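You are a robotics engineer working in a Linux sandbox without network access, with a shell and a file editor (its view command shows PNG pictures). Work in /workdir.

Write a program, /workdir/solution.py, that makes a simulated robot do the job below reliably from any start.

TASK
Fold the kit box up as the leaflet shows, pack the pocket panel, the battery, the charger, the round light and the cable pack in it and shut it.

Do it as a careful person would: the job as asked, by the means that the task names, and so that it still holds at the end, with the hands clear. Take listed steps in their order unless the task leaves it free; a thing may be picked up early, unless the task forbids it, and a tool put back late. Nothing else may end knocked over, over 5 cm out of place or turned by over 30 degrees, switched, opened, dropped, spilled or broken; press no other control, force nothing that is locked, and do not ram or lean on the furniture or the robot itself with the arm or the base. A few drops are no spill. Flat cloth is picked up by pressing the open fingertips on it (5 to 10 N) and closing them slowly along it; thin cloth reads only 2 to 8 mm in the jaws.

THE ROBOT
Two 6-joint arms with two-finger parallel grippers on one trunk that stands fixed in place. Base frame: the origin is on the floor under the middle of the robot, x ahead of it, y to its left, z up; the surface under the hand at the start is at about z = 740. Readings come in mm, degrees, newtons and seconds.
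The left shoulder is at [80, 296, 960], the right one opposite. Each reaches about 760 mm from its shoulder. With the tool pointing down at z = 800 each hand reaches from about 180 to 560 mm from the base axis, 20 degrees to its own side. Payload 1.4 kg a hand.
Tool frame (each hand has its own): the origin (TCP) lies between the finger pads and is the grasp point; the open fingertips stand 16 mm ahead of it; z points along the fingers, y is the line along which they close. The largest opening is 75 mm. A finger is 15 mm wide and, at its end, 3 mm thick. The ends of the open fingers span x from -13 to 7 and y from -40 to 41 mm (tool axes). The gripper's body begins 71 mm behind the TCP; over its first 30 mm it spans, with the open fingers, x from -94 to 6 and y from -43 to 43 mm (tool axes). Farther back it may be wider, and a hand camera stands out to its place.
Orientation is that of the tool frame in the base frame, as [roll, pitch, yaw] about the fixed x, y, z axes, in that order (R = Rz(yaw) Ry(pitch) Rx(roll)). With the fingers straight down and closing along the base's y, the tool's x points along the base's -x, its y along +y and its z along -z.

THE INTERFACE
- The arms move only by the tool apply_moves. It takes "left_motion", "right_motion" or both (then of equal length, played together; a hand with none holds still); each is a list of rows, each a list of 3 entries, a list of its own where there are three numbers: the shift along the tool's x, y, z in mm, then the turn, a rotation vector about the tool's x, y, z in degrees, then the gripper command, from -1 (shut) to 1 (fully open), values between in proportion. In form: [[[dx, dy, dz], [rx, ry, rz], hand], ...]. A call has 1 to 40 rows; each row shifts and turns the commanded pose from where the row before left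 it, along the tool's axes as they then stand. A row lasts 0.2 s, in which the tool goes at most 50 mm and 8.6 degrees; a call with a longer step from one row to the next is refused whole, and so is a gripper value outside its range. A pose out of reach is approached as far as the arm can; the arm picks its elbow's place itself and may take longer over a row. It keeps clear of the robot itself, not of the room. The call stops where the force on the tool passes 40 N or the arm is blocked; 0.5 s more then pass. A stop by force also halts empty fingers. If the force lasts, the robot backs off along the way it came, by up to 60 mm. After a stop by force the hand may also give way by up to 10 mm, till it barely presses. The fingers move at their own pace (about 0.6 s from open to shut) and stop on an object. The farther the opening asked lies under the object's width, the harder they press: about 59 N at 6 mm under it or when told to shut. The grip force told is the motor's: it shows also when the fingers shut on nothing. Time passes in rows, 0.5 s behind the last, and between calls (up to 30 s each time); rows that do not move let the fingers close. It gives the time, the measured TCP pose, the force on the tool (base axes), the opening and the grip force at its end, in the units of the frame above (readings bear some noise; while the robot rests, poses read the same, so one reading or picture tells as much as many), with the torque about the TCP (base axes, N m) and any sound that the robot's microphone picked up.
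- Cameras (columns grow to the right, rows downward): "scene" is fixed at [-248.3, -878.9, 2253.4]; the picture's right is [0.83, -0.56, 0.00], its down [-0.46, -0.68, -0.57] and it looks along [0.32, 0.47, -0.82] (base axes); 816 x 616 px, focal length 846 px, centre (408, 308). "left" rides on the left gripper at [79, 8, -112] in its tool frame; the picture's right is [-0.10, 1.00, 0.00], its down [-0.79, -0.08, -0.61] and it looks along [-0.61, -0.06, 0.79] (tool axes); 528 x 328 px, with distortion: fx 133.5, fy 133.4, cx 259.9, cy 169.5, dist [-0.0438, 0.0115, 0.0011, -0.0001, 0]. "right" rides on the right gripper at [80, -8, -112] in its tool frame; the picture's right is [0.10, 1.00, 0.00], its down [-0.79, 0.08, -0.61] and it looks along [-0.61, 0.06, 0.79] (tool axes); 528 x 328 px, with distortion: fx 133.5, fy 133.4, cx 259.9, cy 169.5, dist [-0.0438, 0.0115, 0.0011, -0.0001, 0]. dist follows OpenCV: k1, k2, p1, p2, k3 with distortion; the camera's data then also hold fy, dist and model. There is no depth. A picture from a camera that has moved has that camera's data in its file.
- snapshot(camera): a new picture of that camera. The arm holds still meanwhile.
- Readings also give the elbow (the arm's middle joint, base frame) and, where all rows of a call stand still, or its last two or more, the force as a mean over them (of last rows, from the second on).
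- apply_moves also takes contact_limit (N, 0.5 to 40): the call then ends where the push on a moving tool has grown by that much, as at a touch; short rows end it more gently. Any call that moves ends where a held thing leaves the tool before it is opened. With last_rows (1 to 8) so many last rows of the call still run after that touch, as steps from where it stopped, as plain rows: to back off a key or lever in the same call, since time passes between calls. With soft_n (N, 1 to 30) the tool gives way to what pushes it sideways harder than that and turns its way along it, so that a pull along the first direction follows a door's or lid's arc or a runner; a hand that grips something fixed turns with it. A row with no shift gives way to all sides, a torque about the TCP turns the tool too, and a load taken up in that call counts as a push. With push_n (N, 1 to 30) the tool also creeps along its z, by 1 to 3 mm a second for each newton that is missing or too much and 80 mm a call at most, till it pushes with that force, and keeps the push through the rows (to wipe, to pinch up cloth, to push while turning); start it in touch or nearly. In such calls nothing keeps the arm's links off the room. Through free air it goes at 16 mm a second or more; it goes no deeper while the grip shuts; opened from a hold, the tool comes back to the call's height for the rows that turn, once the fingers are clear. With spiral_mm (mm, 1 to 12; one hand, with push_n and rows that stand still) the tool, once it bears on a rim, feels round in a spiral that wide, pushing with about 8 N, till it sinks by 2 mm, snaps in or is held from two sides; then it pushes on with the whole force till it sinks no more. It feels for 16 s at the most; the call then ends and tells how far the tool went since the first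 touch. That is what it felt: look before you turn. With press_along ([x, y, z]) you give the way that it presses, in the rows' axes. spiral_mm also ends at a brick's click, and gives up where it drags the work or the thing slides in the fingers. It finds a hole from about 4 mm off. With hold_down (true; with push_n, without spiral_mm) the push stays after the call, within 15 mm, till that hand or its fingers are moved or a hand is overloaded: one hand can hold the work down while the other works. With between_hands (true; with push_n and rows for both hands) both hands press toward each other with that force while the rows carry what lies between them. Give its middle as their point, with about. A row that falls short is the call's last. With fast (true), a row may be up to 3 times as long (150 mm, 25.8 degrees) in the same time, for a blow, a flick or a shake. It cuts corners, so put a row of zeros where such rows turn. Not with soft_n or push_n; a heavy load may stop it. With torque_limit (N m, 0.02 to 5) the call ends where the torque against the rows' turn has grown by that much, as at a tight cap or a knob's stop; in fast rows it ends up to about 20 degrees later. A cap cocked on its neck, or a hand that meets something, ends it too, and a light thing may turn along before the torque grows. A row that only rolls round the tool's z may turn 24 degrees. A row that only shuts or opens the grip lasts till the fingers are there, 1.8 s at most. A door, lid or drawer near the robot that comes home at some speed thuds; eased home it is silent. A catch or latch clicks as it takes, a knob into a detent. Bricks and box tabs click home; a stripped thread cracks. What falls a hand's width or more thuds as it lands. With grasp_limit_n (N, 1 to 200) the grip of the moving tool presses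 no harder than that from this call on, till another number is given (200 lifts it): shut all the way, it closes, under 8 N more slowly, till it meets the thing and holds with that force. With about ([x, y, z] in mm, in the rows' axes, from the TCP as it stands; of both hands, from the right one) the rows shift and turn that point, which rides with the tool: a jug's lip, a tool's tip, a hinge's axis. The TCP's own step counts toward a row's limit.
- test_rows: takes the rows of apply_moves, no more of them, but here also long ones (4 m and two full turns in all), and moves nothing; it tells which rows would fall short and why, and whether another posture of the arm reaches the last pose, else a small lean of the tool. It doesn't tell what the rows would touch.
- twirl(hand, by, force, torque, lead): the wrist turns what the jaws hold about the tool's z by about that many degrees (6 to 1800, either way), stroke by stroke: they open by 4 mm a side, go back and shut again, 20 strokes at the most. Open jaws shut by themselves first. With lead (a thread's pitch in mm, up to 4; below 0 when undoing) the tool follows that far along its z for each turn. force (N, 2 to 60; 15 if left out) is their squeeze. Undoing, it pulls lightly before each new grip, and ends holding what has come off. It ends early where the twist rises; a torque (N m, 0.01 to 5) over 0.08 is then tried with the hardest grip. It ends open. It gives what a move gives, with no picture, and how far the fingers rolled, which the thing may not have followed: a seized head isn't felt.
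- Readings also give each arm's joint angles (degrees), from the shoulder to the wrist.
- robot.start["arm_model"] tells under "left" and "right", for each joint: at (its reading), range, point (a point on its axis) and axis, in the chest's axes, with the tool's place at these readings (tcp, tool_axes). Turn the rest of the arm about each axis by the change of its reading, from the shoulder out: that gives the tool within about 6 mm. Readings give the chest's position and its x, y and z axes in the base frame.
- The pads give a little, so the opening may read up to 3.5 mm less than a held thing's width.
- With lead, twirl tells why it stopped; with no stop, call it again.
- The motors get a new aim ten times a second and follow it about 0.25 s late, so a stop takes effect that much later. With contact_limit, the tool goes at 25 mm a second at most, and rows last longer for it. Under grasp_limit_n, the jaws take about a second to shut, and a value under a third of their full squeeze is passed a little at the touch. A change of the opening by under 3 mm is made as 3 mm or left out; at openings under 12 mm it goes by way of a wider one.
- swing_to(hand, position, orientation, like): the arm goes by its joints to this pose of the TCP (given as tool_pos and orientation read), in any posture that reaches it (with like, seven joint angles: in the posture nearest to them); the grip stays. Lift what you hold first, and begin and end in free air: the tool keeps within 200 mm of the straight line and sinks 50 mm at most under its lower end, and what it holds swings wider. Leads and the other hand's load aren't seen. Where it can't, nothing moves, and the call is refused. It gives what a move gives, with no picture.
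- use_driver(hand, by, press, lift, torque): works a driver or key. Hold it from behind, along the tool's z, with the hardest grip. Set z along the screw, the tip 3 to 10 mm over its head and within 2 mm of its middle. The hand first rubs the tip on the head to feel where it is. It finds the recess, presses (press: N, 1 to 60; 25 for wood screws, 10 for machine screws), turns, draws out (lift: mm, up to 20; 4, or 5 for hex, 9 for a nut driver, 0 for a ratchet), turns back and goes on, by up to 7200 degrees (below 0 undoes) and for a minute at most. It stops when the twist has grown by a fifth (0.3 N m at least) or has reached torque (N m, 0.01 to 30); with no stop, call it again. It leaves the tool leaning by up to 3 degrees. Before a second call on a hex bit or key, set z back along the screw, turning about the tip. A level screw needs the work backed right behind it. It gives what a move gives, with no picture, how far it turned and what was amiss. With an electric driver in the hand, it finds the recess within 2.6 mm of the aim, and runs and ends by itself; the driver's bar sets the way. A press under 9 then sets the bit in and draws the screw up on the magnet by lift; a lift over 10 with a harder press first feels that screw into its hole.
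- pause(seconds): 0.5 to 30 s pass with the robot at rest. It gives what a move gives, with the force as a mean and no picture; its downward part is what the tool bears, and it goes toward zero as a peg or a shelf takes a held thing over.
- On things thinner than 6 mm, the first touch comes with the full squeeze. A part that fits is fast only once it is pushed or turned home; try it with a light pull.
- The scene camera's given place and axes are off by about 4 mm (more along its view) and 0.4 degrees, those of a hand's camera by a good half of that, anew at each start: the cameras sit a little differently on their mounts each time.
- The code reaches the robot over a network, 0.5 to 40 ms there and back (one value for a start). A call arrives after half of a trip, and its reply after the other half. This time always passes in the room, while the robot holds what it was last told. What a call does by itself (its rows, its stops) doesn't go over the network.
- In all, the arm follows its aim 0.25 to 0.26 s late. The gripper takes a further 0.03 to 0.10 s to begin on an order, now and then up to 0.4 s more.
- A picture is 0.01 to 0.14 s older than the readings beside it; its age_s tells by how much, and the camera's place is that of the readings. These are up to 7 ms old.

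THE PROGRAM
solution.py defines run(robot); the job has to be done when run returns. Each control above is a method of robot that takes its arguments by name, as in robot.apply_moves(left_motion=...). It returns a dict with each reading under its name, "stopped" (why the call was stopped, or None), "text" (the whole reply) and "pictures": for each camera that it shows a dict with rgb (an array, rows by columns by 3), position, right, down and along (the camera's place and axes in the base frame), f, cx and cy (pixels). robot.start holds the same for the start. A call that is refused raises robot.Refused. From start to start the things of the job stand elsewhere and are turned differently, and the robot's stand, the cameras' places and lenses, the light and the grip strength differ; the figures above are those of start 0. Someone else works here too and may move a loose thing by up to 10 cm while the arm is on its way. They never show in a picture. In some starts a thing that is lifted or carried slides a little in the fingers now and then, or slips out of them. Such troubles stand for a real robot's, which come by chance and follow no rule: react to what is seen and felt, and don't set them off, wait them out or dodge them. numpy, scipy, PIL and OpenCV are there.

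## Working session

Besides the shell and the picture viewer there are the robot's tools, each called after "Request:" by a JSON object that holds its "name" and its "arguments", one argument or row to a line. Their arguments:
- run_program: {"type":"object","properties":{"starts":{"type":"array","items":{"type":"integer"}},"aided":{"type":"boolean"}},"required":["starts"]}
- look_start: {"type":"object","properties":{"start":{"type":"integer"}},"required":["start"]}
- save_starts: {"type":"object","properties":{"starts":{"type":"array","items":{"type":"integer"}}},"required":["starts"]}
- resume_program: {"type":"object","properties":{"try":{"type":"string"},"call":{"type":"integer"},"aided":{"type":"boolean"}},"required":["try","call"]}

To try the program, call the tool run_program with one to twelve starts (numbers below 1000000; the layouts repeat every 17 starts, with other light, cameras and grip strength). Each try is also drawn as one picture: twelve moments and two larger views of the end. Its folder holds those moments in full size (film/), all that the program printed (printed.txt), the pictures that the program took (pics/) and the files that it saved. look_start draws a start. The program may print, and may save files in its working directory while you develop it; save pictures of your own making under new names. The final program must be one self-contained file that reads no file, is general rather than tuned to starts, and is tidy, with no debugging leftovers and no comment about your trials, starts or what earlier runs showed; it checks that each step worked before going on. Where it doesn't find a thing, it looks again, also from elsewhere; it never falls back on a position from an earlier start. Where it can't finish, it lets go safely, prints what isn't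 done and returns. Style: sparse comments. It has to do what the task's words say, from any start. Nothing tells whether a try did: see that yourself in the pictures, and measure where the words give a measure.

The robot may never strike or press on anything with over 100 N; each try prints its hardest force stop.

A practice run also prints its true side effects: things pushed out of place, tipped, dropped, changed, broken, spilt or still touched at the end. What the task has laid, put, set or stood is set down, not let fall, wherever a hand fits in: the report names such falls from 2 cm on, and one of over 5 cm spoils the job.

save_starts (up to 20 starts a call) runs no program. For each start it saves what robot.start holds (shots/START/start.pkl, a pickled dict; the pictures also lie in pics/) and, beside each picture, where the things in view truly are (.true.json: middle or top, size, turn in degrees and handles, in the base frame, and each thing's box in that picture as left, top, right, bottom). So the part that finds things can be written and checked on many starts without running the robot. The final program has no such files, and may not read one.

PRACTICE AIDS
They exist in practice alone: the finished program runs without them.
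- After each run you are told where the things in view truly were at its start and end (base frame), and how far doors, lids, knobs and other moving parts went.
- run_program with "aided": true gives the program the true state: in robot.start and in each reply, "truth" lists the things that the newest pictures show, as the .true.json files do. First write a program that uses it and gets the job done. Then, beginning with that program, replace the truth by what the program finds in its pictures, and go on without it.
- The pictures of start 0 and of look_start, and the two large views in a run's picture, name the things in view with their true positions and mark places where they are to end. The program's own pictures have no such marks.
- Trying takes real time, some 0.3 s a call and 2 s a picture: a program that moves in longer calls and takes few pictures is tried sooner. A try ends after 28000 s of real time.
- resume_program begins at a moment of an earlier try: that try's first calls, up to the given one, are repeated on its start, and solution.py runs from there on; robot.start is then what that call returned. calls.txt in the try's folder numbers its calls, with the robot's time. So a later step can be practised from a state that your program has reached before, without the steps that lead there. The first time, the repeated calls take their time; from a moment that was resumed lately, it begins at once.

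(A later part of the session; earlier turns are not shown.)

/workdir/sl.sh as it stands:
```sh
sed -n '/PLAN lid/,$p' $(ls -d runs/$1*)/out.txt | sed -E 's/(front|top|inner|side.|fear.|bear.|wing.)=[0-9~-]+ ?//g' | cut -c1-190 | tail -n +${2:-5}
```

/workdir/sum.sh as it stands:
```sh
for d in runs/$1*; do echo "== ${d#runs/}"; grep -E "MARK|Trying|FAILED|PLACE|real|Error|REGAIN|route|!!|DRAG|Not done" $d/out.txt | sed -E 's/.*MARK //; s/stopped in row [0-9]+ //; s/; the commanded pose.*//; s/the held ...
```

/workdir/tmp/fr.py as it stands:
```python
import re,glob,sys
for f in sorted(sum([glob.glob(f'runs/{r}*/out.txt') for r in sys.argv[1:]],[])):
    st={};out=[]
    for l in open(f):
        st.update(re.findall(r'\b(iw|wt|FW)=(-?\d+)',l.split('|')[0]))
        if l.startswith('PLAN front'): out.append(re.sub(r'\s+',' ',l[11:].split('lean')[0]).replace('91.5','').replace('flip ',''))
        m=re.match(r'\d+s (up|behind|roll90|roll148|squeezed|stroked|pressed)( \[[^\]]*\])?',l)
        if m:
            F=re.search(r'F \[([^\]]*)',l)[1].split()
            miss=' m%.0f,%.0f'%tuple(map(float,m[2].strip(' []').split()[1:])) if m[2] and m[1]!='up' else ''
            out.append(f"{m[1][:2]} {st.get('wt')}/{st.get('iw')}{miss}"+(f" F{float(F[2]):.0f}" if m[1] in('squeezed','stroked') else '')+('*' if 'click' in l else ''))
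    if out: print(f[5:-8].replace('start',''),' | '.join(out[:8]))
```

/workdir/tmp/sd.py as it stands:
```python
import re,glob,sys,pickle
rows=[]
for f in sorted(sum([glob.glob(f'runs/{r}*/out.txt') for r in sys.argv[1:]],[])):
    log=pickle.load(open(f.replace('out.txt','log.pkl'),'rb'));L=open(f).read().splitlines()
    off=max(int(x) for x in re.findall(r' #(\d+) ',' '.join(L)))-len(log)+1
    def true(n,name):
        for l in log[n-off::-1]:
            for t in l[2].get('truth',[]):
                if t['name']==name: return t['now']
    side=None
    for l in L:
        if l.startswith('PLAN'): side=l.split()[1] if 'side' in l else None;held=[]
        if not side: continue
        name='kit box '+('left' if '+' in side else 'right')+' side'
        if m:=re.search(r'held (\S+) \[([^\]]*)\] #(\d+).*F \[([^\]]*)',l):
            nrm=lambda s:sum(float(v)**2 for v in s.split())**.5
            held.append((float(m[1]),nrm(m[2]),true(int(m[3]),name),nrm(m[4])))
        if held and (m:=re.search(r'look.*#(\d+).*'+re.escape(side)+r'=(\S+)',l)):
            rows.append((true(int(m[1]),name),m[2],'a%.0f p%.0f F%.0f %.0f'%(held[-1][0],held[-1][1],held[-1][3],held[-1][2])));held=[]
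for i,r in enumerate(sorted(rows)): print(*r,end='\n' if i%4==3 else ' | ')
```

Request:
{"name": "run_program", "arguments": {
  "starts": [226,225,220,228,229,230],
  "aided": true
}}

```text
start 226: the program ran to its end; ended at 484 s after 184 calls; force stops 0; side effects: none; picture: runs/106_start226/film.png
truly, at the start (base frame, mm): kit box middle [312.0, -6.0, 741.0], turned -177.0 degrees; pocket panel middle [521.0, -407.0, 748.0], turned -94.0 degrees; kit box inside top [312.0, -8.0, 743.0], turned -177.0 degrees; battery middle [523.0, -518.0, 749.0], turned -165.0 degrees; charger middle [212.0, 313.0, 749.0], turned -4.0 degrees; round light middle [395.0, 323.0, 749.0], turned -27.0 degrees; cable pack middle [289.0, 366.0, 749.0], turned -3.0 degrees; kit box wall top middle [305.0, 142.0, 741.0], turned to -0.0 degrees (shut 90.0, open 0.0); kit box inner wall middle [303.0, 171.0, 741.0], turned to -0.0 degrees (shut 90.0, open 0.0); kit box front wall middle [306.0, 112.0, 741.0], turned to -0.0 degrees (shut 90.0, open 0.0); kit box back wall middle [318.0, -124.0, 741.0], turned to -0.0 degrees (shut 90.0, open 0.0); kit box right front ear middle [178.0, 105.0, 741.0], turned to -0.0 degrees (shut 90.0, open 0.0); kit box left front ear middle [434.0, 117.0, 741.0], turned to -0.0 degrees (shut 90.0, open 0.0); kit box lid middle [323.0, -237.0, 741.0], turned to 0.0 degrees (shut 90.0, open 0.0); kit box right back ear middle [190.0, -130.0, 741.0], turned to 0.0 degrees (shut 90.0, open 0.0); kit box right lid wing middle [206.0, -246.0, 741.0], turned to 0.0 degrees (shut 90.0, open 0.0)
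truly, at the end (base frame, mm): kit box middle [343.0, 67.0, 741.0], turned 179.0 degrees; pocket panel middle [521.0, -407.0, 748.0], turned -94.0 degrees; kit box inside top [343.0, 65.0, 743.0], turned 179.0 degrees; battery middle [523.0, -518.0, 749.0], turned -165.0 degrees; charger middle [212.0, 313.0, 749.0], turned -4.0 degrees; round light middle [395.0, 323.0, 749.0], turned -27.0 degrees; cable pack middle [289.0, 366.0, 749.0], turned -3.0 degrees; kit box wall top middle [345.0, 155.0, 795.0], turned to 89.2 degrees (shut 90.0, open 0.0); kit box inner wall middle [345.0, 151.0, 769.0], turned to 90.0 degrees (shut 90.0, open 0.0); kit box front wall middle [345.0, 158.0, 768.0], turned to 89.5 degrees (shut 90.0, open 0.0); kit box right back ear middle [269.0, -18.0, 768.0], turned to 94.7 degrees (shut 90.0, open 0.0); kit box left back ear middle [413.0, -21.0, 768.0], turned to 94.2 degrees (shut 90.0, open 0.0); kit box back wall middle [340.0, -52.0, 742.0], turned to 0.1 degrees (shut 90.0, open 0.0); kit box right side middle [241.0, 69.0, 768.0], turned to 90.0 degrees (shut 90.0, open 0.0); kit box left side middle [445.0, 64.0, 768.0], turned to 89.2 degrees (shut 90.0, open 0.0); kit box lid middle [338.0, -165.0, 742.0], turned to -0.2 degrees (shut 90.0, open 0.0)
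truly, parts that move: kit box wall top turns from 90 (shut) to 0 (open) degrees: -0 at the start, -0.2 to 97.8 on the way, 89.2 at the end; kit box inner wall turns from 90 (shut) to 0 (open) degrees: -0 at the start, -0 to 110.4 on the way, 90 at the end; kit box front wall turns from 90 (shut) to 0 (open) degrees: -0 at the start, -3.6 to 90.5 on the way, 89.5 at the end; kit box back wall turns from 90 (shut) to 0 (open) degrees: -0 at the start, -0.8 to 0.6 on the way, 0.1 at the end; kit box right front ear turns from 90 (shut) to 0 (open) degrees: -0 at the start, -45.4 to 150 on the way, 89.6 at the end; kit box left front ear turns from 90 (shut) to 0 (open) degrees: -0 at the start, -27.7 to 149.5 on the way, 89.6 at the end; kit box lid turns from 90 (shut) to 0 (open) degrees: 0 at the start, -0.2 to 0.6 on the way, -0.2 at the end; kit box right back ear turns from 90 (shut) to 0 (open) degrees: 0 at the start, -45.4 to 159.6 on the way, 94.7 at the end

start 225: the program ran to its end; ended at 388 s after 158 calls; force stops 0; side effects: none; picture: runs/106_start225/film.png
truly, at the start (base frame, mm): kit box middle [428.0, -20.0, 741.0], turned -172.0 degrees; pocket panel middle [430.0, -478.0, 748.0], turned -140.0 degrees; kit box inside top [428.0, -22.0, 743.0], turned -172.0 degrees; battery middle [280.0, -438.0, 749.0], turned -90.0 degrees; charger middle [295.0, 359.0, 749.0], turned -55.0 degrees; round light middle [485.0, 368.0, 749.0], turned 6.0 degrees; cable pack middle [512.0, 265.0, 749.0], turned 176.0 degrees; kit box right front ear middle [284.0, 77.0, 741.0], turned to -0.0 degrees (shut 90.0, open 0.0); kit box front wall middle [410.0, 97.0, 741.0], turned to -0.0 degrees (shut 90.0, open 0.0); kit box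 wall top middle [406.0, 127.0, 741.0], turned to -0.0 degrees (shut 90.0, open 0.0); kit box inner wall middle [402.0, 156.0, 741.0], turned to -0.0 degrees (shut 90.0, open 0.0); kit box right side middle [301.0, -39.0, 741.0], turned to 0.0 degrees (shut 90.0, open 0.0); kit box lid flap middle [478.0, -356.0, 741.0], turned to 0.0 degrees (shut 90.0, open 0.0); kit box left front ear middle [537.0, 115.0, 741.0], turned to -0.0 degrees (shut 90.0, open 0.0); kit box right lid wing middle [346.0, -269.0, 741.0], turned to 0.0 degrees (shut 90.0, open 0.0); kit box right back ear middle [318.0, -155.0, 741.0], turned to 0.0 degrees (shut 90.0, open 0.0)
truly, at the end (base frame, mm): kit box middle [361.0, 88.0, 741.0], turned 173.0 degrees; pocket panel middle [430.0, -478.0, 748.0], turned -140.0 degrees; kit box inside top [361.0, 87.0, 743.0], turned 173.0 degrees; battery middle [280.0, -438.0, 749.0], turned -90.0 degrees; charger middle [295.0, 359.0, 749.0], turned -55.0 degrees; round light middle [485.0, 368.0, 749.0], turned 6.0 degrees; cable pack middle [518.0, 289.0, 749.0], turned 155.0 degrees; kit box wall top middle [372.0, 176.0, 794.0], turned to 91.4 degrees (shut 90.0, open 0.0); kit box inner wall middle [372.0, 172.0, 768.0], turned to 87.8 degrees (shut 90.0, open 0.0); kit box front wall middle [373.0, 180.0, 768.0], turned to 89.5 degrees (shut 90.0, open 0.0); kit box right back ear middle [278.0, 13.0, 768.0], turned to 94.6 degrees (shut 90.0, open 0.0); kit box left back ear middle [422.0, -6.0, 768.0], turned to 94.7 degrees (shut 90.0, open 0.0); kit box back wall middle [346.0, -29.0, 742.0], turned to 0.1 degrees (shut 90.0, open 0.0); kit box right side middle [260.0, 102.0, 768.0], turned to 89.6 degrees (shut 90.0, open 0.0);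 kit box left side middle [462.0, 75.0, 768.0], turned to 90.0 degrees (shut 90.0, open 0.0); kit box lid middle [331.0, -141.0, 742.0], turned to -0.1 degrees (shut 90.0, open 0.0)
truly, parts that move: kit box right front ear turns from 90 (shut) to 0 (open) degrees: -0 at the start, -40.9 to 149.7 on the way, 89.6 at the end; kit box front wall turns from 90 (shut) to 0 (open) degrees: -0 at the start, -2.3 to 90.5 on the way, 89.5 at the end; kit box wall top turns from 90 (shut) to 0 (open) degrees: -0 at the start, -0.3 to 98.1 on the way, 91.4 at the end; kit box inner wall turns from 90 (shut) to 0 (open) degrees: -0 at the start, -0 to 108.4 on the way, 87.8 at the end; kit box right side turns from 90 (shut) to 0 (open) degrees: 0 at the start, 0 to 150 on the way, 89.6 at the end; kit box lid flap turns from 90 (shut) to 0 (open) degrees: 0 at the start, 0 to 0 on the way, 0 at the end; kit box left front ear turns from 90 (shut) to 0 (open) degrees: -0 at the start, -52.9 to 149.7 on the way, 89.6 at the end; kit box right lid wing turns from 90 (shut) to 0 (open) degrees: 0 at the start, 0 to 0.1 on the way, 0.1 at the end

start 220: the program ran to its end; ended at 362 s after 147 calls; force stops 0; side effects: none; picture: runs/106_start220/film.png
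truly, at the start (base frame, mm): kit box middle [407.0, -53.0, 741.0], turned -178.0 degrees; pocket panel middle [635.0, -478.0, 748.0], turned 166.0 degrees; kit box inside top [407.0, -55.0, 743.0], turned -178.0 degrees; battery middle [439.0, -460.0, 749.0], turned 153.0 degrees; charger middle [588.0, 388.0, 749.0], turned 43.0 degrees; round light middle [572.0, 290.0, 749.0], turned -117.0 degrees; cable pack middle [468.0, 235.0, 749.0], turned 63.0 degrees; kit box lid flap middle [417.0, -393.0, 741.0], turned to 0.0 degrees (shut 90.0, open 0.0); kit box right lid wing middle [297.0, -292.0, 741.0], turned to 0.0 degrees (shut 90.0, open 0.0); kit box lid middle [414.0, -285.0, 741.0], turned to 0.0 degrees (shut 90.0, open 0.0); kit box left lid wing middle [532.0, -284.0, 741.0], turned to 0.0 degrees (shut 90.0, open 0.0); kit box right back ear middle [283.0, -175.0, 741.0], turned to 0.0 degrees (shut 90.0, open 0.0); kit box back wall middle [411.0, -172.0, 741.0], turned to -0.0 degrees (shut 90.0, open 0.0); kit box inner wall middle [402.0, 124.0, 741.0], turned to -0.0 degrees (shut 90.0, open 0.0)
truly, at the end (base frame, mm): kit box middle [397.0, -30.0, 741.0], turned -164.0 degrees; pocket panel middle [635.0, -478.0, 748.0], turned 166.0 degrees; kit box inside top [398.0, -31.0, 743.0], turned -164.0 degrees; battery middle [439.0, -460.0, 749.0], turned 153.0 degrees; charger middle [588.0, 388.0, 749.0], turned 43.0 degrees; round light middle [572.0, 290.0, 749.0], turned -117.0 degrees; cable pack middle [468.0, 235.0, 749.0], turned 63.0 degrees; kit box wall top middle [373.0, 55.0, 794.0], turned to 93.3 degrees (shut 90.0, open 0.0); kit box inner wall middle [374.0, 52.0, 768.0], turned to 85.9 degrees (shut 90.0, open 0.0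); kit box front wall middle [372.0, 59.0, 768.0], turned to 89.5 degrees (shut 90.0, open 0.0); kit box right back ear middle [352.0, -132.0, 768.0], turned to 95.1 degrees (shut 90.0, open 0.0); kit box left back ear middle [491.0, -93.0, 768.0], turned to 93.5 degrees (shut 90.0, open 0.0); kit box back wall middle [430.0, -143.0, 742.0], turned to 0.1 degrees (shut 90.0, open 0.0); kit box right side middle [300.0, -58.0, 768.0], turned to 90.0 degrees (shut 90.0, open 0.0); kit box left side middle [495.0, -2.0, 768.0], turned to 89.8 degrees (shut 90.0, open 0.0); kit box lid middle [461.0, -252.0, 742.0], turned to -0.2 degrees (shut 90.0, open 0.0)
truly, parts that move: kit box lid flap turns from 90 (shut) to 0 (open) degrees: 0 at the start, 0 to 0 on the way, 0 at the end; kit box right lid wing turns from 90 (shut) to 0 (open) degrees: 0 at the start, 0 to 0.1 on the way, 0.1 at the end; kit box lid turns from 90 (shut) to 0 (open) degrees: 0 at the start, -0.2 to 0 on the way, -0.2 at the end; kit box left lid wing turns from 90 (shut) to 0 (open) degrees: 0 at the start, 0 to 0 on the way, 0 at the end; kit box right back ear turns from 90 (shut) to 0 (open) degrees: 0 at the start, -40.4 to 160.1 on the way, 95.1 at the end; kit box back wall turns from 90 (shut) to 0 (open) degrees: -0 at the start, -0.5 to 0.2 on the way, 0.1 at the end; kit box inner wall turns from 90 (shut) to 0 (open) degrees: -0 at the start, -0 to 110.6 on the way, 85.9 at the end; kit box right front ear turns from 90 (shut) to 0 (open) degrees: -0 at the start, -20.2 to 149.1 on the way, 89.6 at the end

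start 228: the program ran to its end; ended at 386 s after 161 calls; force stops 0; side effects: none; picture: runs/106_start228/film.png
truly, at the start (base frame, mm): kit box middle [473.0, 50.0, 741.0], turned 179.0 degrees; pocket panel middle [641.0, -399.0, 748.0], turned 122.0 degrees; kit box inside top [473.0, 48.0, 743.0], turned 179.0 degrees; battery middle [412.0, -360.0, 749.0], turned -60.0 degrees; charger middle [467.0, 505.0, 749.0], turned 126.0 degrees; round light middle [622.0, 303.0, 749.0], turned -10.0 degrees; cable pack middle [352.0, 330.0, 749.0], turned -107.0 degrees; kit box right front ear middle [348.0, 170.0, 741.0], turned to -0.0 degrees (shut 90.0, open 0.0); kit box right back ear middle [343.0, -65.0, 741.0], turned to 0.0 degrees (shut 90.0, open 0.0); kit box right lid wing middle [350.0, -182.0, 741.0], turned to 0.0 degrees (shut 90.0, open 0.0); kit box wall top middle [477.0, 198.0, 741.0], turned to -0.0 degrees (shut 90.0, open 0.0); kit box front wall middle [476.0, 168.0, 741.0], turned to -0.0 degrees (shut 90.0, open 0.0); kit box inner wall middle [477.0, 227.0, 741.0], turned to -0.0 degrees (shut 90.0, open 0.0); kit box right side middle [345.0, 53.0, 741.0], turned to 0.0 degrees (shut 90.0, open 0.0); kit box back wall middle [471.0, -68.0, 741.0], turned to -0.0 degrees (shut 90.0, open 0.0); kit box lid middle [468.0, -181.0, 741.0], turned to 0.0 degrees (shut 90.0, open 0.0)
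truly, at the end (base frame, mm): kit box middle [374.0, 70.0, 741.0], turned 173.0 degrees; pocket panel middle [641.0, -399.0, 748.0], turned 122.0 degrees; kit box inside top [374.0, 68.0, 743.0], turned 173.0 degrees; battery middle [412.0, -360.0, 749.0], turned -60.0 degrees; charger middle [467.0, 505.0, 749.0], turned 126.0 degrees; round light middle [622.0, 303.0, 749.0], turned -10.0 degrees; cable pack middle [352.0, 330.0, 749.0], turned -107.0 degrees; kit box wall top middle [384.0, 158.0, 794.0], turned to 93.0 degrees (shut 90.0, open 0.0); kit box front wall middle [384.0, 161.0, 768.0], turned to 89.5 degrees (shut 90.0, open 0.0); kit box inner wall middle [383.0, 154.0, 768.0], turned to 86.2 degrees (shut 90.0, open 0.0); kit box right back ear middle [292.0, -7.0, 768.0], turned to 94.7 degrees (shut 90.0, open 0.0); kit box back wall middle [360.0, -47.0, 742.0], turned to 0.0 degrees (shut 90.0, open 0.0); kit box left back ear middle [436.0, -24.0, 768.0], turned to 93.5 degrees (shut 90.0, open 0.0); kit box right side middle [273.0, 82.0, 768.0], turned to 89.6 degrees (shut 90.0, open 0.0); kit box left side middle [475.0, 59.0, 768.0], turned to 89.5 degrees (shut 90.0, open 0.0); kit box lid middle [348.0, -160.0, 742.0], turned to -0.0 degrees (shut 90.0, open 0.0)
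truly, parts that move: kit box right front ear turns from 90 (shut) to 0 (open) degrees: -0 at the start, -44.8 to 150.1 on the way, 89.6 at the end; kit box right back ear turns from 90 (shut) to 0 (open) degrees: 0 at the start, -44.7 to 159.6 on the way, 94.7 at the end; kit box right lid wing turns from 90 (shut) to 0 (open) degrees: 0 at the start, 0 to 0.2 on the way, 0.2 at the end; kit box wall top turns from 90 (shut) to 0 (open) degrees: -0 at the start, -0 to 98.1 on the way, 93 at the end; kit box front wall turns from 90 (shut) to 0 (open) degrees: -0 at the start, -0 to 90.5 on the way, 89.5 at the end; kit box inner wall turns from 90 (shut) to 0 (open) degrees: -0 at the start, -0 to 111.1 on the way, 86.2 at the end; kit box right side turns from 90 (shut) to 0 (open) degrees: 0 at the start, 0 to 150.9 on the way, 89.6 at the end; kit box back wall turns from 90 (shut) to 0 (open) degrees: -0 at the start, -0.7 to 0.2 on the way, 0 at the end

start 229: the program ran to its end; ended at 382 s after 160 calls; force stops 0; side effects: none; picture: runs/106_start229/film.png
truly, at the start (base frame, mm): kit box middle [371.0, 74.0, 741.0], turned 168.0 degrees; pocket panel middle [553.0, -254.0, 748.0], turned 26.0 degrees; kit box inside top [371.0, 72.0, 743.0], turned 168.0 degrees; battery middle [244.0, -333.0, 749.0], turned -162.0 degrees; charger middle [391.0, 332.0, 749.0], turned 163.0 degrees; round light middle [312.0, 352.0, 749.0], turned 153.0 degrees; cable pack middle [539.0, 414.0, 749.0], turned 32.0 degrees; kit box right front ear middle [271.0, 216.0, 741.0], turned to -0.0 degrees (shut 90.0, open 0.0); kit box front wall middle [396.0, 189.0, 741.0], turned to -0.0 degrees (shut 90.0, open 0.0); kit box wall top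 middle [403.0, 218.0, 741.0], turned to -0.0 degrees (shut 90.0, open 0.0); kit box inner wall middle [409.0, 247.0, 741.0], turned to -0.0 degrees (shut 90.0, open 0.0); kit box right back ear middle [221.0, -14.0, 741.0], turned to 0.0 degrees (shut 90.0, open 0.0); kit box back wall middle [346.0, -42.0, 741.0], turned to -0.0 degrees (shut 90.0, open 0.0); kit box right lid wing middle [207.0, -131.0, 741.0], turned to 0.0 degrees (shut 90.0, open 0.0); kit box lid middle [322.0, -152.0, 741.0], turned to 0.0 degrees (shut 90.0, open 0.0); kit box right side middle [246.0, 101.0, 741.0], turned to 0.0 degrees (shut 90.0, open 0.0)
truly, at the end (base frame, mm): kit box middle [368.0, 69.0, 741.0], turned 172.0 degrees; pocket panel middle [553.0, -254.0, 748.0], turned 26.0 degrees; kit box inside top [368.0, 67.0, 743.0], turned 172.0 degrees; battery middle [244.0, -333.0, 749.0], turned -162.0 degrees; charger middle [391.0, 332.0, 749.0], turned 163.0 degrees; round light middle [312.0, 352.0, 749.0], turned 153.0 degrees; cable pack middle [539.0, 414.0, 749.0], turned 32.0 degrees; kit box wall top middle [381.0, 156.0, 795.0], turned to 90.0 degrees (shut 90.0, open 0.0); kit box inner wall middle [380.0, 153.0, 768.0], turned to 89.3 degrees (shut 90.0, open 0.0); kit box front wall middle [381.0, 160.0, 768.0], turned to 89.5 degrees (shut 90.0, open 0.0); kit box right back ear middle [284.0, -6.0, 768.0], turned to 95.0 degrees (shut 90.0, open 0.0); kit box left back ear middle [428.0, -27.0, 768.0], turned to 94.5 degrees (shut 90.0, open 0.0); kit box back wall middle [352.0, -48.0, 742.0], turned to 0.1 degrees (shut 90.0, open 0.0); kit box right side middle [267.0, 83.0, 768.0], turned to 89.2 degrees (shut 90.0, open 0.0); kit box left side middle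 [469.0, 54.0, 768.0], turned to 89.2 degrees (shut 90.0, open 0.0); kit box lid middle [336.0, -160.0, 742.0], turned to -0.2 degrees (shut 90.0, open 0.0)
truly, parts that move: kit box right front ear turns from 90 (shut) to 0 (open) degrees: -0 at the start, -29 to 150 on the way, 89.6 at the end; kit box front wall turns from 90 (shut) to 0 (open) degrees: -0 at the start, -0 to 90.5 on the way, 89.5 at the end; kit box wall top turns from 90 (shut) to 0 (open) degrees: -0 at the start, -0 to 98 on the way, 90 at the end; kit box inner wall turns from 90 (shut) to 0 (open) degrees: -0 at the start, -0 to 106.7 on the way, 89.3 at the end; kit box right back ear turns from 90 (shut) to 0 (open) degrees: 0 at the start, -29 to 159.8 on the way, 95 at the end; kit box back wall turns from 90 (shut) to 0 (open) degrees: -0 at the start, -0.2 to 0.3 on the way, 0.1 at the end; kit box right lid wing turns from 90 (shut) to 0 (open) degrees: 0 at the start, 0 to 0.1 on the way, 0.1 at the end; kit box lid turns from 90 (shut) to 0 (open) degrees: 0 at the start, -0.2 to 0.2 on the way, -0.2 at the end

start 230: the program ran to its end; ended at 463 s after 184 calls; force stops 1, the hardest at 40 N; side effects: none; picture: runs/106_start230/film.png
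truly, at the start (base frame, mm): kit box middle [510.0, 133.0, 741.0], turned -176.0 degrees; pocket panel middle [695.0, -396.0, 748.0], turned -93.0 degrees; kit box inside top [510.0, 131.0, 743.0], turned -176.0 degrees; battery middle [415.0, -338.0, 749.0], turned 56.0 degrees; charger middle [569.0, 448.0, 749.0], turned -167.0 degrees; round light middle [387.0, 381.0, 749.0], turned 154.0 degrees; cable pack middle [665.0, 337.0, 749.0], turned -94.0 degrees; kit box right back ear middle [391.0, 6.0, 741.0], turned to 0.0 degrees (shut 90.0, open 0.0); kit box right lid wing middle [410.0, -110.0, 741.0], turned to 0.0 degrees (shut 90.0, open 0.0); kit box right side middle [382.0, 123.0, 741.0], turned to 0.0 degrees (shut 90.0, open 0.0); kit box right front ear middle [373.0, 240.0, 741.0], turned to -0.0 degrees (shut 90.0, open 0.0); kit box back wall middle [518.0, 15.0, 741.0], turned to -0.0 degrees (shut 90.0, open 0.0); kit box lid middle [527.0, -98.0, 741.0], turned to 0.0 degrees (shut 90.0, open 0.0); kit box front wall middle [501.0, 251.0, 741.0], turned to -0.0 degrees (shut 90.0, open 0.0); kit box wall top middle [499.0, 280.0, 741.0], turned to -0.0 degrees (shut 90.0, open 0.0); kit box lid flap middle [535.0, -206.0, 741.0], turned to 0.0 degrees (shut 90.0, open 0.0)
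truly, at the end (base frame, mm): kit box middle [427.0, 118.0, 741.0], turned 165.0 degrees; pocket panel middle [695.0, -396.0, 748.0], turned -93.0 degrees; kit box inside top [427.0, 116.0, 743.0], turned 165.0 degrees; battery middle [415.0, -338.0, 749.0], turned 56.0 degrees; charger middle [569.0, 448.0, 749.0], turned -167.0 degrees; round light middle [387.0, 381.0, 749.0], turned 154.0 degrees; cable pack middle [665.0, 337.0, 749.0], turned -94.0 degrees; kit box wall top middle [451.0, 203.0, 795.0], turned to 90.5 degrees (shut 90.0, open 0.0); kit box inner wall middle [450.0, 199.0, 768.0], turned to 88.7 degrees (shut 90.0, open 0.0); kit box front wall middle [452.0, 206.0, 768.0], turned to 89.5 degrees (shut 90.0, open 0.0); kit box right back ear middle [335.0, 54.0, 768.0], turned to 94.6 degrees (shut 90.0, open 0.0); kit box left back ear middle [475.0, 16.0, 768.0], turned to 94.8 degrees (shut 90.0, open 0.0); kit box back wall middle [396.0, 3.0, 742.0], turned to 0.1 degrees (shut 90.0, open 0.0); kit box right side middle [329.0, 144.0, 768.0], turned to 89.9 degrees (shut 90.0, open 0.0); kit box left side middle [526.0, 91.0, 768.0], turned to 89.6 degrees (shut 90.0, open 0.0); kit box lid middle [366.0, -106.0, 742.0], turned to -0.1 degrees (shut 90.0, open 0.0)
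truly, parts that move: kit box right back ear turns from 90 (shut) to 0 (open) degrees: 0 at the start, -44.9 to 159.3 on the way, 94.6 at the end; kit box right lid wing turns from 90 (shut) to 0 (open) degrees: 0 at the start, 0 to 0.1 on the way, 0.1 at the end; kit box right side turns from 90 (shut) to 0 (open) degrees: 0 at the start, 0 to 151 on the way, 89.9 at the end; kit box right front ear turns from 90 (shut) to 0 (open) degrees: -0 at the start, -22.2 to 149.8 on the way, 89.6 at the end; kit box back wall turns from 90 (shut) to 0 (open) degrees: -0 at the start, -0.7 to 0.2 on the way, 0.1 at the end; kit box lid turns from 90 (shut) to 0 (open) degrees: 0 at the start, -0.1 to 0.6 on the way, -0.1 at the end; kit box front wall turns from 90 (shut) to 0 (open) degrees: -0 at the start, -0.9 to 90.5 on the way, 89.5 at the end; kit box wall top turns from 90 (shut) to 0 (open) degrees: -0 at the start, -0 to 98 on the way, 90.5 at the end
```

```bash
cd /workdir; sh sum.sh 106 700; python3 tmp/sd.py 106; echo; python3 tmp/fr.py 106; grep -n "DRAG\|MARK\|reloc" runs/106_start225/out.txt | cut -c1-200
```

```text
== 106_start220
cal 20;side+ 44;PLACE 3 [390 -30 16];side- 77;fear+ 88;fear- 99;bear+ 110;bear- 121;!! 139 (left hand): LOST;front 147;real 653 cpu 90 MB 202;

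== 106_start225
cal 20;side- 44;PLACE 3 [362 90 -8];side+ 77;fear+ 88;fear- 99;bear+ 110;bear- 121;bear- 132;!! 151 (left hand): LOST;front 158;real 723 cpu 95 MB 203;

== 106_start226
cal 20;side+ 44;PLACE 8 [362 50 -8];PLACE 8 [362 30 -8];PLACE 8 [362 50 -8];side- 95;fear- 106;bear+ 117;bear- 128;bear- 139;PLACE 0 [334 70 0];fear+ 159;front 184;real 905 cpu 228 MB 201;

== 106_start228
cal 20;PLACE 1 [390 50 24];side- 53;PLACE 3 [376 70 -8];side+ 86;fear+ 97;fear- 108;bear+ 119;bear- 130;!! 149 (left hand): LOST;!! 153 (left hand): LOST;front 161;real 740 cpu 107 MB 214;

== 106_start229
cal 20;TRY the finger slipped over the edge.;side- 58;PLACE 3 [362 70 -8];side+ 91;fear+ 102;fear- 113;bear+ 124;bear- 135;front 160;real 697 cpu 87 MB 202;

== 106_start230
cal 20;PLACE 2 [418 90 32];!! 39 (left hand): the force on the tool passed its limit at 40 N (the readings are from after the stop);TRY a hand was held up.;side- 69;PLACE 3 [362 70 0];side+ 102;fear+ 113;bear+ 124;PLACE 0 [432 110 -16];fear- 144;bear- 155;front 184;real 819 cpu 145 MB 238;

85.3 85~1 a0 p3 F7 144 | 86.4 85~0 a0 p6 F8 146 | 88.1 87~0 a1 p5 F7 149 | 88.2 87~0 a1 p5 F7 149
88.4 87~0 a1 p6 F6 149 | 88.4 87~1 a1 p3 F7 150 | 88.5 87~0 a1 p5 F8 149 | 88.6 87~0 a1 p6 F7 150
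88.8 87~1 a1 p6 F6 150 | 89.0 87~1 a1 p4 F5 151 | 89.0 88~0 a0 p9 F8 151 | 89.6 88~0 a1 p4 F6 152

106_220 left [-15. ] 1  | up 16/13 | be 3/1 | ro 78/13 m-0,-2 | ro 98/49 m1,1 | sq 70/111 F1 | st 80/100 F25* | pr 93/86
106_225 left [-15. ] 1  | up 19/11 | be 6/1 | ro 71/13 m-2,0 | ro 98/42 m-1,3 | sq 72/108 F5 | st 80/100 F30* | pr 91/88
106_226 left [ 0. ] 1  | up 16/12 | be 2/1 | ro 74/14 m-3,-1 | ro 98/44 m-1,3 | sq 70/110 F-2 | st 80/100 F22* | pr 89/90
106_228 left [-15. ] 1  | up 25/10 | be 11/2 | ro 75/14 m-3,-3 | ro 98/45 m-1,2 | sq 69/111 F-1 | st 75/96 F14 | pr 70/109
106_229 left [-15. ] 1  | up 25/10 | be 11/2 | ro 74/14 m-4,-2 | ro 98/47 m0,1 | sq 74/107 F5 | st 82/99 F12* | pr 90/89
106_230 left [-15. ] 1  | up 16/13 | be 2/1 | ro 73/13 m-2,-1 | ro 98/42 m-1,4 | sq 71/110 F3 | st 71/110 F11 | pr 71/110
1:blank 0.76 428.0 -16.0 8 0 13 leaflet 0.64 600.0 -24.0 -1 pocke 1.17 batte 0.84 charg 0.89 round 0.46 cable 0.9 MARK cal 20
21:MARK side- 44
46:MARK side+ 77
53:MARK fear+ 88
60:MARK fear- 99
67:MARK bear+ 110
74:MARK bear- 121
81:MARK bear- 132
102:MARK front 158
```

```bash
cd /workdir && cat src/move.py
```

```text
AWKWARD = 5.0


class Mover(Worker):
    """Shifts the box on the table to where the hands can work on it."""

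    def choose_touches(self, goal):
        """For each hand a station on the flat blank, such that both can drag it to the goal."""
        touches = Station(BLANK_SPOTS[:, None, None] + np.outer((0, 70), EZ), HOLD_TURNS[:, None], 0)
        ends, options = (self.world.box(), goal), []
        for hand in HANDS:
            costs, balls = zip(*[hardship(self.world, hand, touches.within(T), self.things()) for T in ends])
            costs, balls = np.max(costs, (0, 3)) + np.square(HOLD_TILTS / 30), np.concatenate(balls, 2)
            options.append([(costs[i, j], balls[i, j], Station(spot, HOLD_TURNS[j], 0))
                            for i, spot in enumerate(BLANK_SPOTS) for j in np.argsort(costs[i])[:6]])
        pairs = [(a[0] + b[0] + shortfall(np.linalg.norm(a[2].place - b[2].place), 250), a, b)
                 for a, b in product(*options)]
        best = (45, None)
        for cost, a, b in sorted(pairs, key=lambda pair: pair[0]):
            if cost < best[0]:
                cost += 2 * shortfall(room_between(a[1], b[1]).min(), 45)
                best = min(best, (cost, dict(zip(HANDS, (a[2], b[2])))), key=lambda pair: pair[0])
        if not best[1]:
            raise Failed('the hands find no room to shift the box')
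        print('TOUCH', round(best[0]), *[s.place[:2] for s in best[1].values()])  # DEV
        return best[1]

    def slide(self, goal):
        """Drag the flat blank under the shut fingertips of both hands."""
        touches, paths = self.choose_touches(goal), {}
        self.approach({hand: s.raised(70) for hand, s in touches.items()})
        box = self.world.box()
        self.move({hand: [s.within(box) for s in (touch.raised(10), touch, touch.but(force=-6 * EZ))]
                   for hand, touch in touches.items()})
        for hand, touch in touches.items():
            touch = touch.but(place=touch.place + self.arms.miss(hand) @ box[:3, :3])
            way = touch.within(goal).place - touch.within(box).place
            force = 4.5 * way / max(np.linalg.norm(way), 10) - 7 * EZ
            paths[hand] = [touch.within(between(box, goal, t)).but(force=force) for t in np.linspace(0, 1, 5)]
        self.move(paths, 8)
        self.note('slid', *[self.arms.miss(h).round() for h in HANDS], *[self.arms.force(h).round() for h in HANDS])  # DEV
        self.world.put_box(between(box, goal, 0.7))
        self.world.loosen(12, 4)

    def tow(self, goal, walls):
        """Move the box by one of these raised walls."""
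        grips, extra, plans = [], [], []
        for wall, along, flip, lean in product(walls, (-45, 0, 45), (-1, 1), (0, -15, 15, -30, 30)):
            grips.append(Station(PANELS[wall][1] + (0, along, 26), rz(90 * flip) @ ry(lean) @ DOWN, 36))
            extra.append(abs(lean) / 10 + along / 60)
        stations = stack([stack([grip, grip.raised(50)]) for grip in grips])
        for hand in HANDS:
            costs = [hardship(self.world, hand, stations.within(T), self.with_box_at(T).obstacles(walls))[0]
                     for T in (self.world.box(), goal)]
            costs = extra + np.max(costs, (0, 2))
            plans.append((costs.min(), hand, costs.argmin()))
        cost, self.hand, best = min(plans)
        grip, shut = grips[best], grips[best].but(opening=0)
        print('TOUCH', round(cost), self.hand, grip.place)  # DEV
        if cost > 45:
            raise Failed('the hands find no room to shift the box')
        self.approach({self.hand: grip.raised(50)})
        if self.work(grip.raised(30), grip, step=12)[2] > 7:
            raise Failed('a finger came down on the wall')
        way = inv(self.world.box()) @ goal
        self.work(*[shut] * 5, *[shut.within(between(np.eye(4), way, t)) for t in (0.3, 0.7, 1, 1, 1, 1)],
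                  *[grip.within(way)] * 4, step=12)
        self.note('slid', self.arms.miss(self.hand))  # DEV
        self.world.put_box(goal)
        self.world.loosen(6, 3)

    def with_box_at(self, pose):
        trial = copy(self)
        trial.world = deepcopy(self.world)
        trial.world.put_box(pose)
        return trial

    def free_places(self):
        """Poses to which the box can be slid without meeting anything, and where the table bears it."""
        box, things = self.world.box(), cKDTree(self.things())
        facing = np.sign(box[1, 1])
        x, y, yaw = np.mgrid[250:461:14, -70:211:20, -32:33:8].reshape(3, -1)
        poses = frame(rz(yaw + 90 - 90 * facing), np.c_[x, facing * y, 0 * x + TABLE])
        room = partial(card_room, things, rim_points(self.world, NAMES))
        least = min(room(box) - 1, 6)
        return [T for T in poses if apply(T, [(0, 0, 0), (0, -230, 0)])[:, 0].min() > self.world.table_edge + 65
                and room(T) > 12 and all(room(between(box, T, t)) > least for t in (0.15, 0.35, 0.55, 0.8))]

    def costs_at(self, world, name, poses):
        """What the easiest way to do a step costs at each of these poses of the box."""
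        ways = [way for way in ways_for(world, name) if way.cost < (6 if isinstance(way, Twist) else 3)]
        sketches, costs = stack([stack(way.sketch()) for way in ways]), []
        hands = [nearer_hand(self.items[name])] if name in self.items else HANDS
        for first in range(0, len(poses), 25):
            stations = stack([sketches.within(T) for T in poses[first:first + 25]])
            hard = np.max([hardship(world, hand, stations, self.things())[0] for hand in hands], 3)
            costs.append((hard + [way.cost for way in ways]).min((0, 2)))
        return np.concatenate(costs) + (0 if name in ITEMS else self.swing_costs(world, ways[0], poses))

    def good_places(self, stages):
        """Poses of the box, in the order of how far the hands get there with the steps of these stages."""
        world, poses = deepcopy(self.world), self.free_places()
        merit = np.array([-np.dot(gap(world.box(), T), (0.01, 0.04)) for T in poses])
        alive = np.arange(len(poses))
        for stage in stages:
            worst = np.zeros(len(alive))
            for name in stage if len(alive) else ():
                costs = self.costs_at(world, name, [poses[i] for i in alive])
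                merit[alive] += np.interp(costs, (0, 2 * AWKWARD, 50), (14, 4, 0)) * (0.4 if name in ITEMS else 1)
                worst = np.maximum(worst, costs)
            for name in set(stage) & set(CREASES):
                world.expect(name, {'back': 45, 'flap': 62}.get(name, 90), 1)
                for ear in ('fear', 'bear') if 'side' in name else ():
                    world.expect(ear + name[-1], EAR_SPLAY, 1)
            alive = alive[worst < 1.5 * AWKWARD]
            alive = alive[np.argsort(-merit[alive])[:120]]
        return [poses[i] for i in np.argsort(-merit)]

    def relocate(self, stages, cost_of, cost):
        """Shift the box to where the next step costs less and many later ones are easy. False if it is best left."""
        cost, goal = min(cost - 2, 45), None
        for pose in [T for T in self.good_places(stages) if apart(T, self.world.box(), 8, 3)][:12]:
            cost, goal = min((cost, goal), (cost_of(self.with_box_at(pose)), pose), key=lambda pair: pair[0])
            if goal is pose and cost < 0.8 * AWKWARD:
                break
        if goal is None:
            return False
        print('PLACE', round(cost), np.r_[goal[:2, 3], atan2d(goal[1, 0], goal[0, 0])].round())  # DEV
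        if walls := [name for name in ('side+', 'side-') if self.world.fold(name) > 75]:
            self.tow(goal, walls)
        else:
            self.slide(goal)
        self.withdraw()
        self.look(cameras=CAMERAS)
        return True
```

```bash
cd /workdir && for s in 228 230; do sed -n '/PLAN front/,$p' runs/106_start$s/out.txt | sed -E 's/(side.|fear.|bear.|wing.|[lr]s|[lr][fb]e)=[0-9~-]+ ?//g' | cut -c1-200; done; sed -n '/^class Roll/,/^class Lip/p' src/ways.py
```

```text
PLAN front left [-15.   91.5] flip 1 lean 0 cost 0.2 [  0.    0.1  15.    0.  -60. ]
309s look [174, 174] #133 b375,73,-7  | est [374.2  70.6  -6.8] 
312s hold [ 1.1  0.4 -1.4] #134 b375,73,-7  F [ 0.9 -0.7 -0. ] w75
314s down -0.3 #135 b375,73,-7  F [ 2.5  0.5 12.1] w75
317s edge [ 0.9  0.5 -1.7] #136 b375,73,-7 FW=4 iw=3 wt=3 F [ 0.1  9.2 -1.6] w75
319s seat [ 1.1 -1.3  0.4] #137 b375,73,-7 FW=1 iw=1 wt=1 F [ 0.5 -0.1  0.2] w75
322s edge [ 1.3 -0.8 -1. ] #138 b375,73,-7 FW=10 iw=7 wt=8 F [ 0.3  5.6 -0.9] w75
324s seat [ 0.8 -2.  -0.1] #139 b375,73,-7 FW=1 iw=1 wt=1 F [-0.6 -0.5  0. ] w75
328s edge [ 2.4 -1.7 -1.2] #140 b375,73,-7 FW=17 iw=13 wt=14 F [-0.5  5.7  0.3] w75
331s seat [-0.  -0.5 -0.1] #141 b375,73,-7 FW=4 iw=1 wt=1 F [-1.9 -0.6 -0.3] w75
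335s edge [-0.7  0.4 -2.8] #143 b375,73,-7 FW=25 iw=14 wt=23 F [-0.2  5.1  0.4] w75
338s up [-0.4 -2.7 -0.6] #144 b375,73,-7 FW=90 iw=10 wt=25 F [-1.7  3.2  1.2] w30
344s behind #146 b375,73,-7 FW=43 iw=2 wt=11 F [-0.8 -0.7  0.6] w60
349s roll90 [ 2.  -3.1 -3.1] #147 b375,73,-7 FW=90 iw=14 wt=75 F [-2.4  0.9  3.6] w63
351s roll148 [ 0.4 -0.7  2.3] #148 b375,73,-7 iw=45 wt=98 F [2.4 1.6 8.1] w30
!! 149 stopped in row 3 (left hand): the held thing left the tool; the commanded pose is now the measured one []
356s squeezed #150 b374,72,-7 iw=111 wt=69 F [ 2.1 -0.1 -1.4] w8
361s stroked #152 b374,72,-7 iw=96 wt=75 F [-1.2 -0.3 14.3] w17
!! 153 stopped in row 2 (left hand): the held thing left the tool; the commanded pose is now the measured one []
370s pressed #154 b374,73,-7 iw=109 wt=70 F [ 0.4 -0.9 -1.1] w0
378s stroked #157 b374,72,-7 iw=101 wt=79 F [-3.4  1.1 10.2] w9
384s pressed #158 b374,72,-7 iw=86 wt=93 F [ 0.1 -0.3 -1.6] w0 [click]
386s look [188, 195] #161 b374,70,-7 | est [371.4  67.9  -6.3] front=90~0 top=90~0 inner=90~0 
MARK front 161
real 740 cpu 107 MB 214
PLAN front left [-15.   91.5] flip 1 lean 0 cost 0.2 [  0.    0.1  15.    0.  -60. ]
389s look [177, 164] #158 b427,117,-15  | est [426.2 110.9 -15.9] 
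392s hold [ 0.5  0.8 -1.9] #159 b427,117,-15  F [ 0.5 -0.6 -0.5] w75
394s down -1.0 #160 b427,117,-15  F [ 3.6  0.8 12.2] w75
396s edge [ 1.8 -0.  -2.1] #161 b427,117,-15 FW=4 iw=2 wt=3 F [0.1 8.4 0.1] w75
398s seat [ 1.  -0.1  0.5] #162 b427,117,-15 FW=1 wt=1 F [-2.6 -1.2  0.7] w75
401s edge [ 2.4 -1.6 -1.2] #163 b427,117,-15 FW=10 iw=7 wt=8 F [-1.5  4.3  0.2] w75
403s seat [ 2.7 -0.5  1.9] #164 b427,117,-15 FW=1 iw=1 wt=1 F [-2.8 -0.8  0.5] w75
407s edge [ 3.5 -1.6  0. ] #165 b427,117,-15 FW=18 iw=12 wt=13 F [-0.8  5.6 -0.6] w75
410s seat [ 2.  -0.4  1.9] #166 b427,117,-15 FW=5 iw=1 wt=1 F [0.1 0.7 0.8] w75
415s edge [ 0.2 -0.5  0.6] #168 b427,117,-15 FW=32 iw=13 wt=14 F [ 0.6  5.2 -0.6] w75
418s up [1.4 3.6 0.5] #169 b427,117,-15 FW=90 wt=16 F [1.  3.8 0.7] w30
424s behind #171 b427,117,-15 FW=44 iw=1 wt=2 F [ 4.9  1.5 -0.6] w60
428s roll90 [ 1.2 -2.4 -1.1] #172 b427,117,-15 FW=90 iw=13 wt=73 F [-2.4 -0.7  2.9] w63
430s roll148 [ 0.2 -1.   4.1] #173 b427,117,-15 iw=42 wt=98 F [-1.1  2.   8.1] w30
433s squeezed #174 b427,117,-15 iw=110 wt=71 F [ 3.8 -0.3  3.2] w8
440s stroked #176 b427,117,-15  F [-0.4  0.5 10.8] w10
446s pressed #177 b427,117,-15  F [ 0.7 -0.2 -0.2] w0
454s stroked #180 b427,117,-15 iw=100 wt=80 F [-0.7  0.1 26. ] w9 [click]
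461s pressed #181 b427,117,-15 iw=89 wt=90 F [ 0.  -0.5 -0.8] w0
463s look [196, 200] #184 b427,118,-15  | est [425.2 111.4 -15.6] front=90~0 top=90~0 inner=90~0 
MARK front 184
real 819 cpu 145 MB 238
class Roll(Lift):
    """Raises the front wall, and with the inner finger rolls the inner wall down behind it."""
    SEAT, YIELD, BITE, LENGTH, CHAIN = 3.2, 30, 8.5, 111.5, ('front', 'top', 'inner')

    def __init__(self, *way):
        super().__init__(*way)
        self.moving += ['fear+', 'fear-']

    def place(self, angle, radius):
        return super().place(angle, radius - np.interp(angle, (10, 30), (0, 3.5)))

    def pry(self, angle, inward):
        return super().pry(angle, inward * np.interp(angle, (6, 20), (1, 0.7)))

    def roll(self, angle, force=7.0, front=90):
        """The inner finger's tip on the inner wall, which is bent by this angle from the front wall."""
        top = min(0.55 * angle, angle / 4 + 45)
        inner = posed(front=front, top=top, inner=angle - top)['inner']
        place = apply(inner, (self.hinge[0], 190, 0))
        opening = 93 - place[1] + np.interp(angle, (110, 135), (18, 0)) if angle >= 90 and front == 90 else 62
        R = rx(np.interp(angle, (15, 60, 110, 150), (0, 14, 14, 7))) @ self.R
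        edge = opening / 2 + np.interp(angle, (60, 100), (3, 0))
        return Station(place, R, opening, inner[:3, 2] * force, TIP - EY * self.flip * edge)

    def behind(self, front, angle):
        """Stations that take the inner finger over the half-raised wall and up to its outer face."""
        touch = self.roll(angle, 0, front - 10)
        over = touch.but(place=touch.place * (1, 1, 0) + (0, 30, 125))
        return [over, touch.but(place=touch.place + (0, 30, 15)), touch]

    def sketch(self):
        if self.bent['front'] < 25:
            return super().sketch() + self.behind(43, 12)[:1]
        return self.behind(self.bent['front'], self.bent['top'] + self.bent['inner']) + self.ending()

    def clasp(self, height, opening, lift=0.0):
        """The outer finger against the front wall."""
        return Station((self.hinge[0], 93, height + self.floor), rx(self.TILT) @ self.R, opening, lift * EZ,
                       TIP + EY * self.flip * opening / 2)

    def pinch(self, height, down=0.0):
        return self.clasp(height, 10, -down).but(opening=0)

    def astride(self, height):
        return self.clasp(height, 10).but(opening=34)

    def ending(self):
        return [self.roll(30), self.roll(90), self.roll(130), self.clasp(8, 28)]

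    def swept(self):
        return [dict(front=front, top=bend, inner=bend) for front, bend in ((45, 0), (90, 30), (90, 45), (90, 60))]


class Lip(Lift):
```

```bash
cd /workdir && sed -i 's/out\[:8\]/out[4:14]/' tmp/fr.py && python3 tmp/fr.py 102 103 104 09 08 | cut -c1-200
```

```text
084_128 ro 98/41 m-1,4 | sq 70/110 F4 | st 82/99 F13* | pr 84/95 | pr 84/95 m4,-0
084_130 ro 98/45 m-0,0 | sq 70/110 F-3 | st 80/101 F22 | pr 90/90* | pr 90/90 m2,-3
084_131 ro 98/46 m0,1 | sq 70/110 F3 | st 70/110 F12 | pr 91/89* | pr 91/89 m1,-3
084_132 ro 98/48 m1,5 | sq 70/110 F2 | st 70/110 F11 | pr 70/110 | st 81/100 F11* | pr 87/92 | pr 90/89 m1,-2
084_134 ro 97/48 m0,4 | sq 70/110 F4 | st 82/98 F12* | pr 86/94 | pr 86/94 m-29,34 | pr 87/92 m2,-1
084_135 ro 98/46 m-2,2 | sq 70/111 F4 | st 78/102 F27 | pr 86/94* | pr 86/94 m2,1
091_134 
092_134 
093_134 
094_134 pr 85/94 m2,5 | pr 85/94 m1,5 | pr 84/95 m2,5 | pr 84/95 m7,-2
095_134 
097_210 ro 98/45 m1,3 | sq 70/110 F8 | st 81/99 F10* | pr 86/93
097_221 ro 98/45 m-2,2 | sq 71/109 F10 | st 70/109 F14 | pr 70/109 | st 81/99 F11* | pr 89/90 | pr 89/90 m3,-2
099_210 
102_217 ro 98/46 m0,2 | sq 71/110 F3 | st 82/98 F12* | pr 88/91 | pr 88/91 m1,0
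102_218 ro 98/48 m1,2 | sq 69/111 F3 | st 76/93 F18 | pr 89/90* | pr 89/90 m1,-1
102_219 ro 98/48 m1,1 | sq 71/109 F12 | st 82/99 F14* | pr 82/99 | pr 82/99 m3,-1
102_220 ro 98/49 m-1,2 | sq 70/110 F4 | st 70/110 F28 | pr 70/108 | st 81/99 F12* | pr 81/99 | pr 81/99 m2,-2
102_224 ro 98/47 m1,1 | sq 71/109 F3 | st 80/100 F24* | pr 86/93 | pr 86/93 m5,-2
102_225 ro 98/43 m-1,2 | sq 70/110 F5 | st 78/103 F28 | pr 85/94* | pr 85/94 m2,-0
102_226 ro 67/78 m-1,2 | sq 67/114 F-2 | st 65/114 F28 | pr 37/68 | st 55/106 F6 | pr 36/67 | st 35/67 F5 | pr 35/63 | left [15. ] 1  | up 35/63
102_227 ro 98/46 m1,4 | sq 70/110 F5 | st 81/100 F28* | pr 90/90 | pr 90/90 m-3,-2
102_238 ro 98/46 m-0,4 | sq 70/110 F7 | st 78/102 F30 | pr 87/92* | pr 87/92 m-1,-1
102_244 ro 98/42 m-1,3 | sq 70/110 F6 | st 70/109 F12 | pr 70/109 | st 77/104 F14 | pr 89/90* | pr 89/90 m-0,-3
103_226 ro 66/82 m1,-0 | sq 68/112 F-4 | st 64/116 F12 | pr 38/67 | st 43/85 F4 | pr 35/65 | st 35/67 F5 | pr 32/60
104_226 
```

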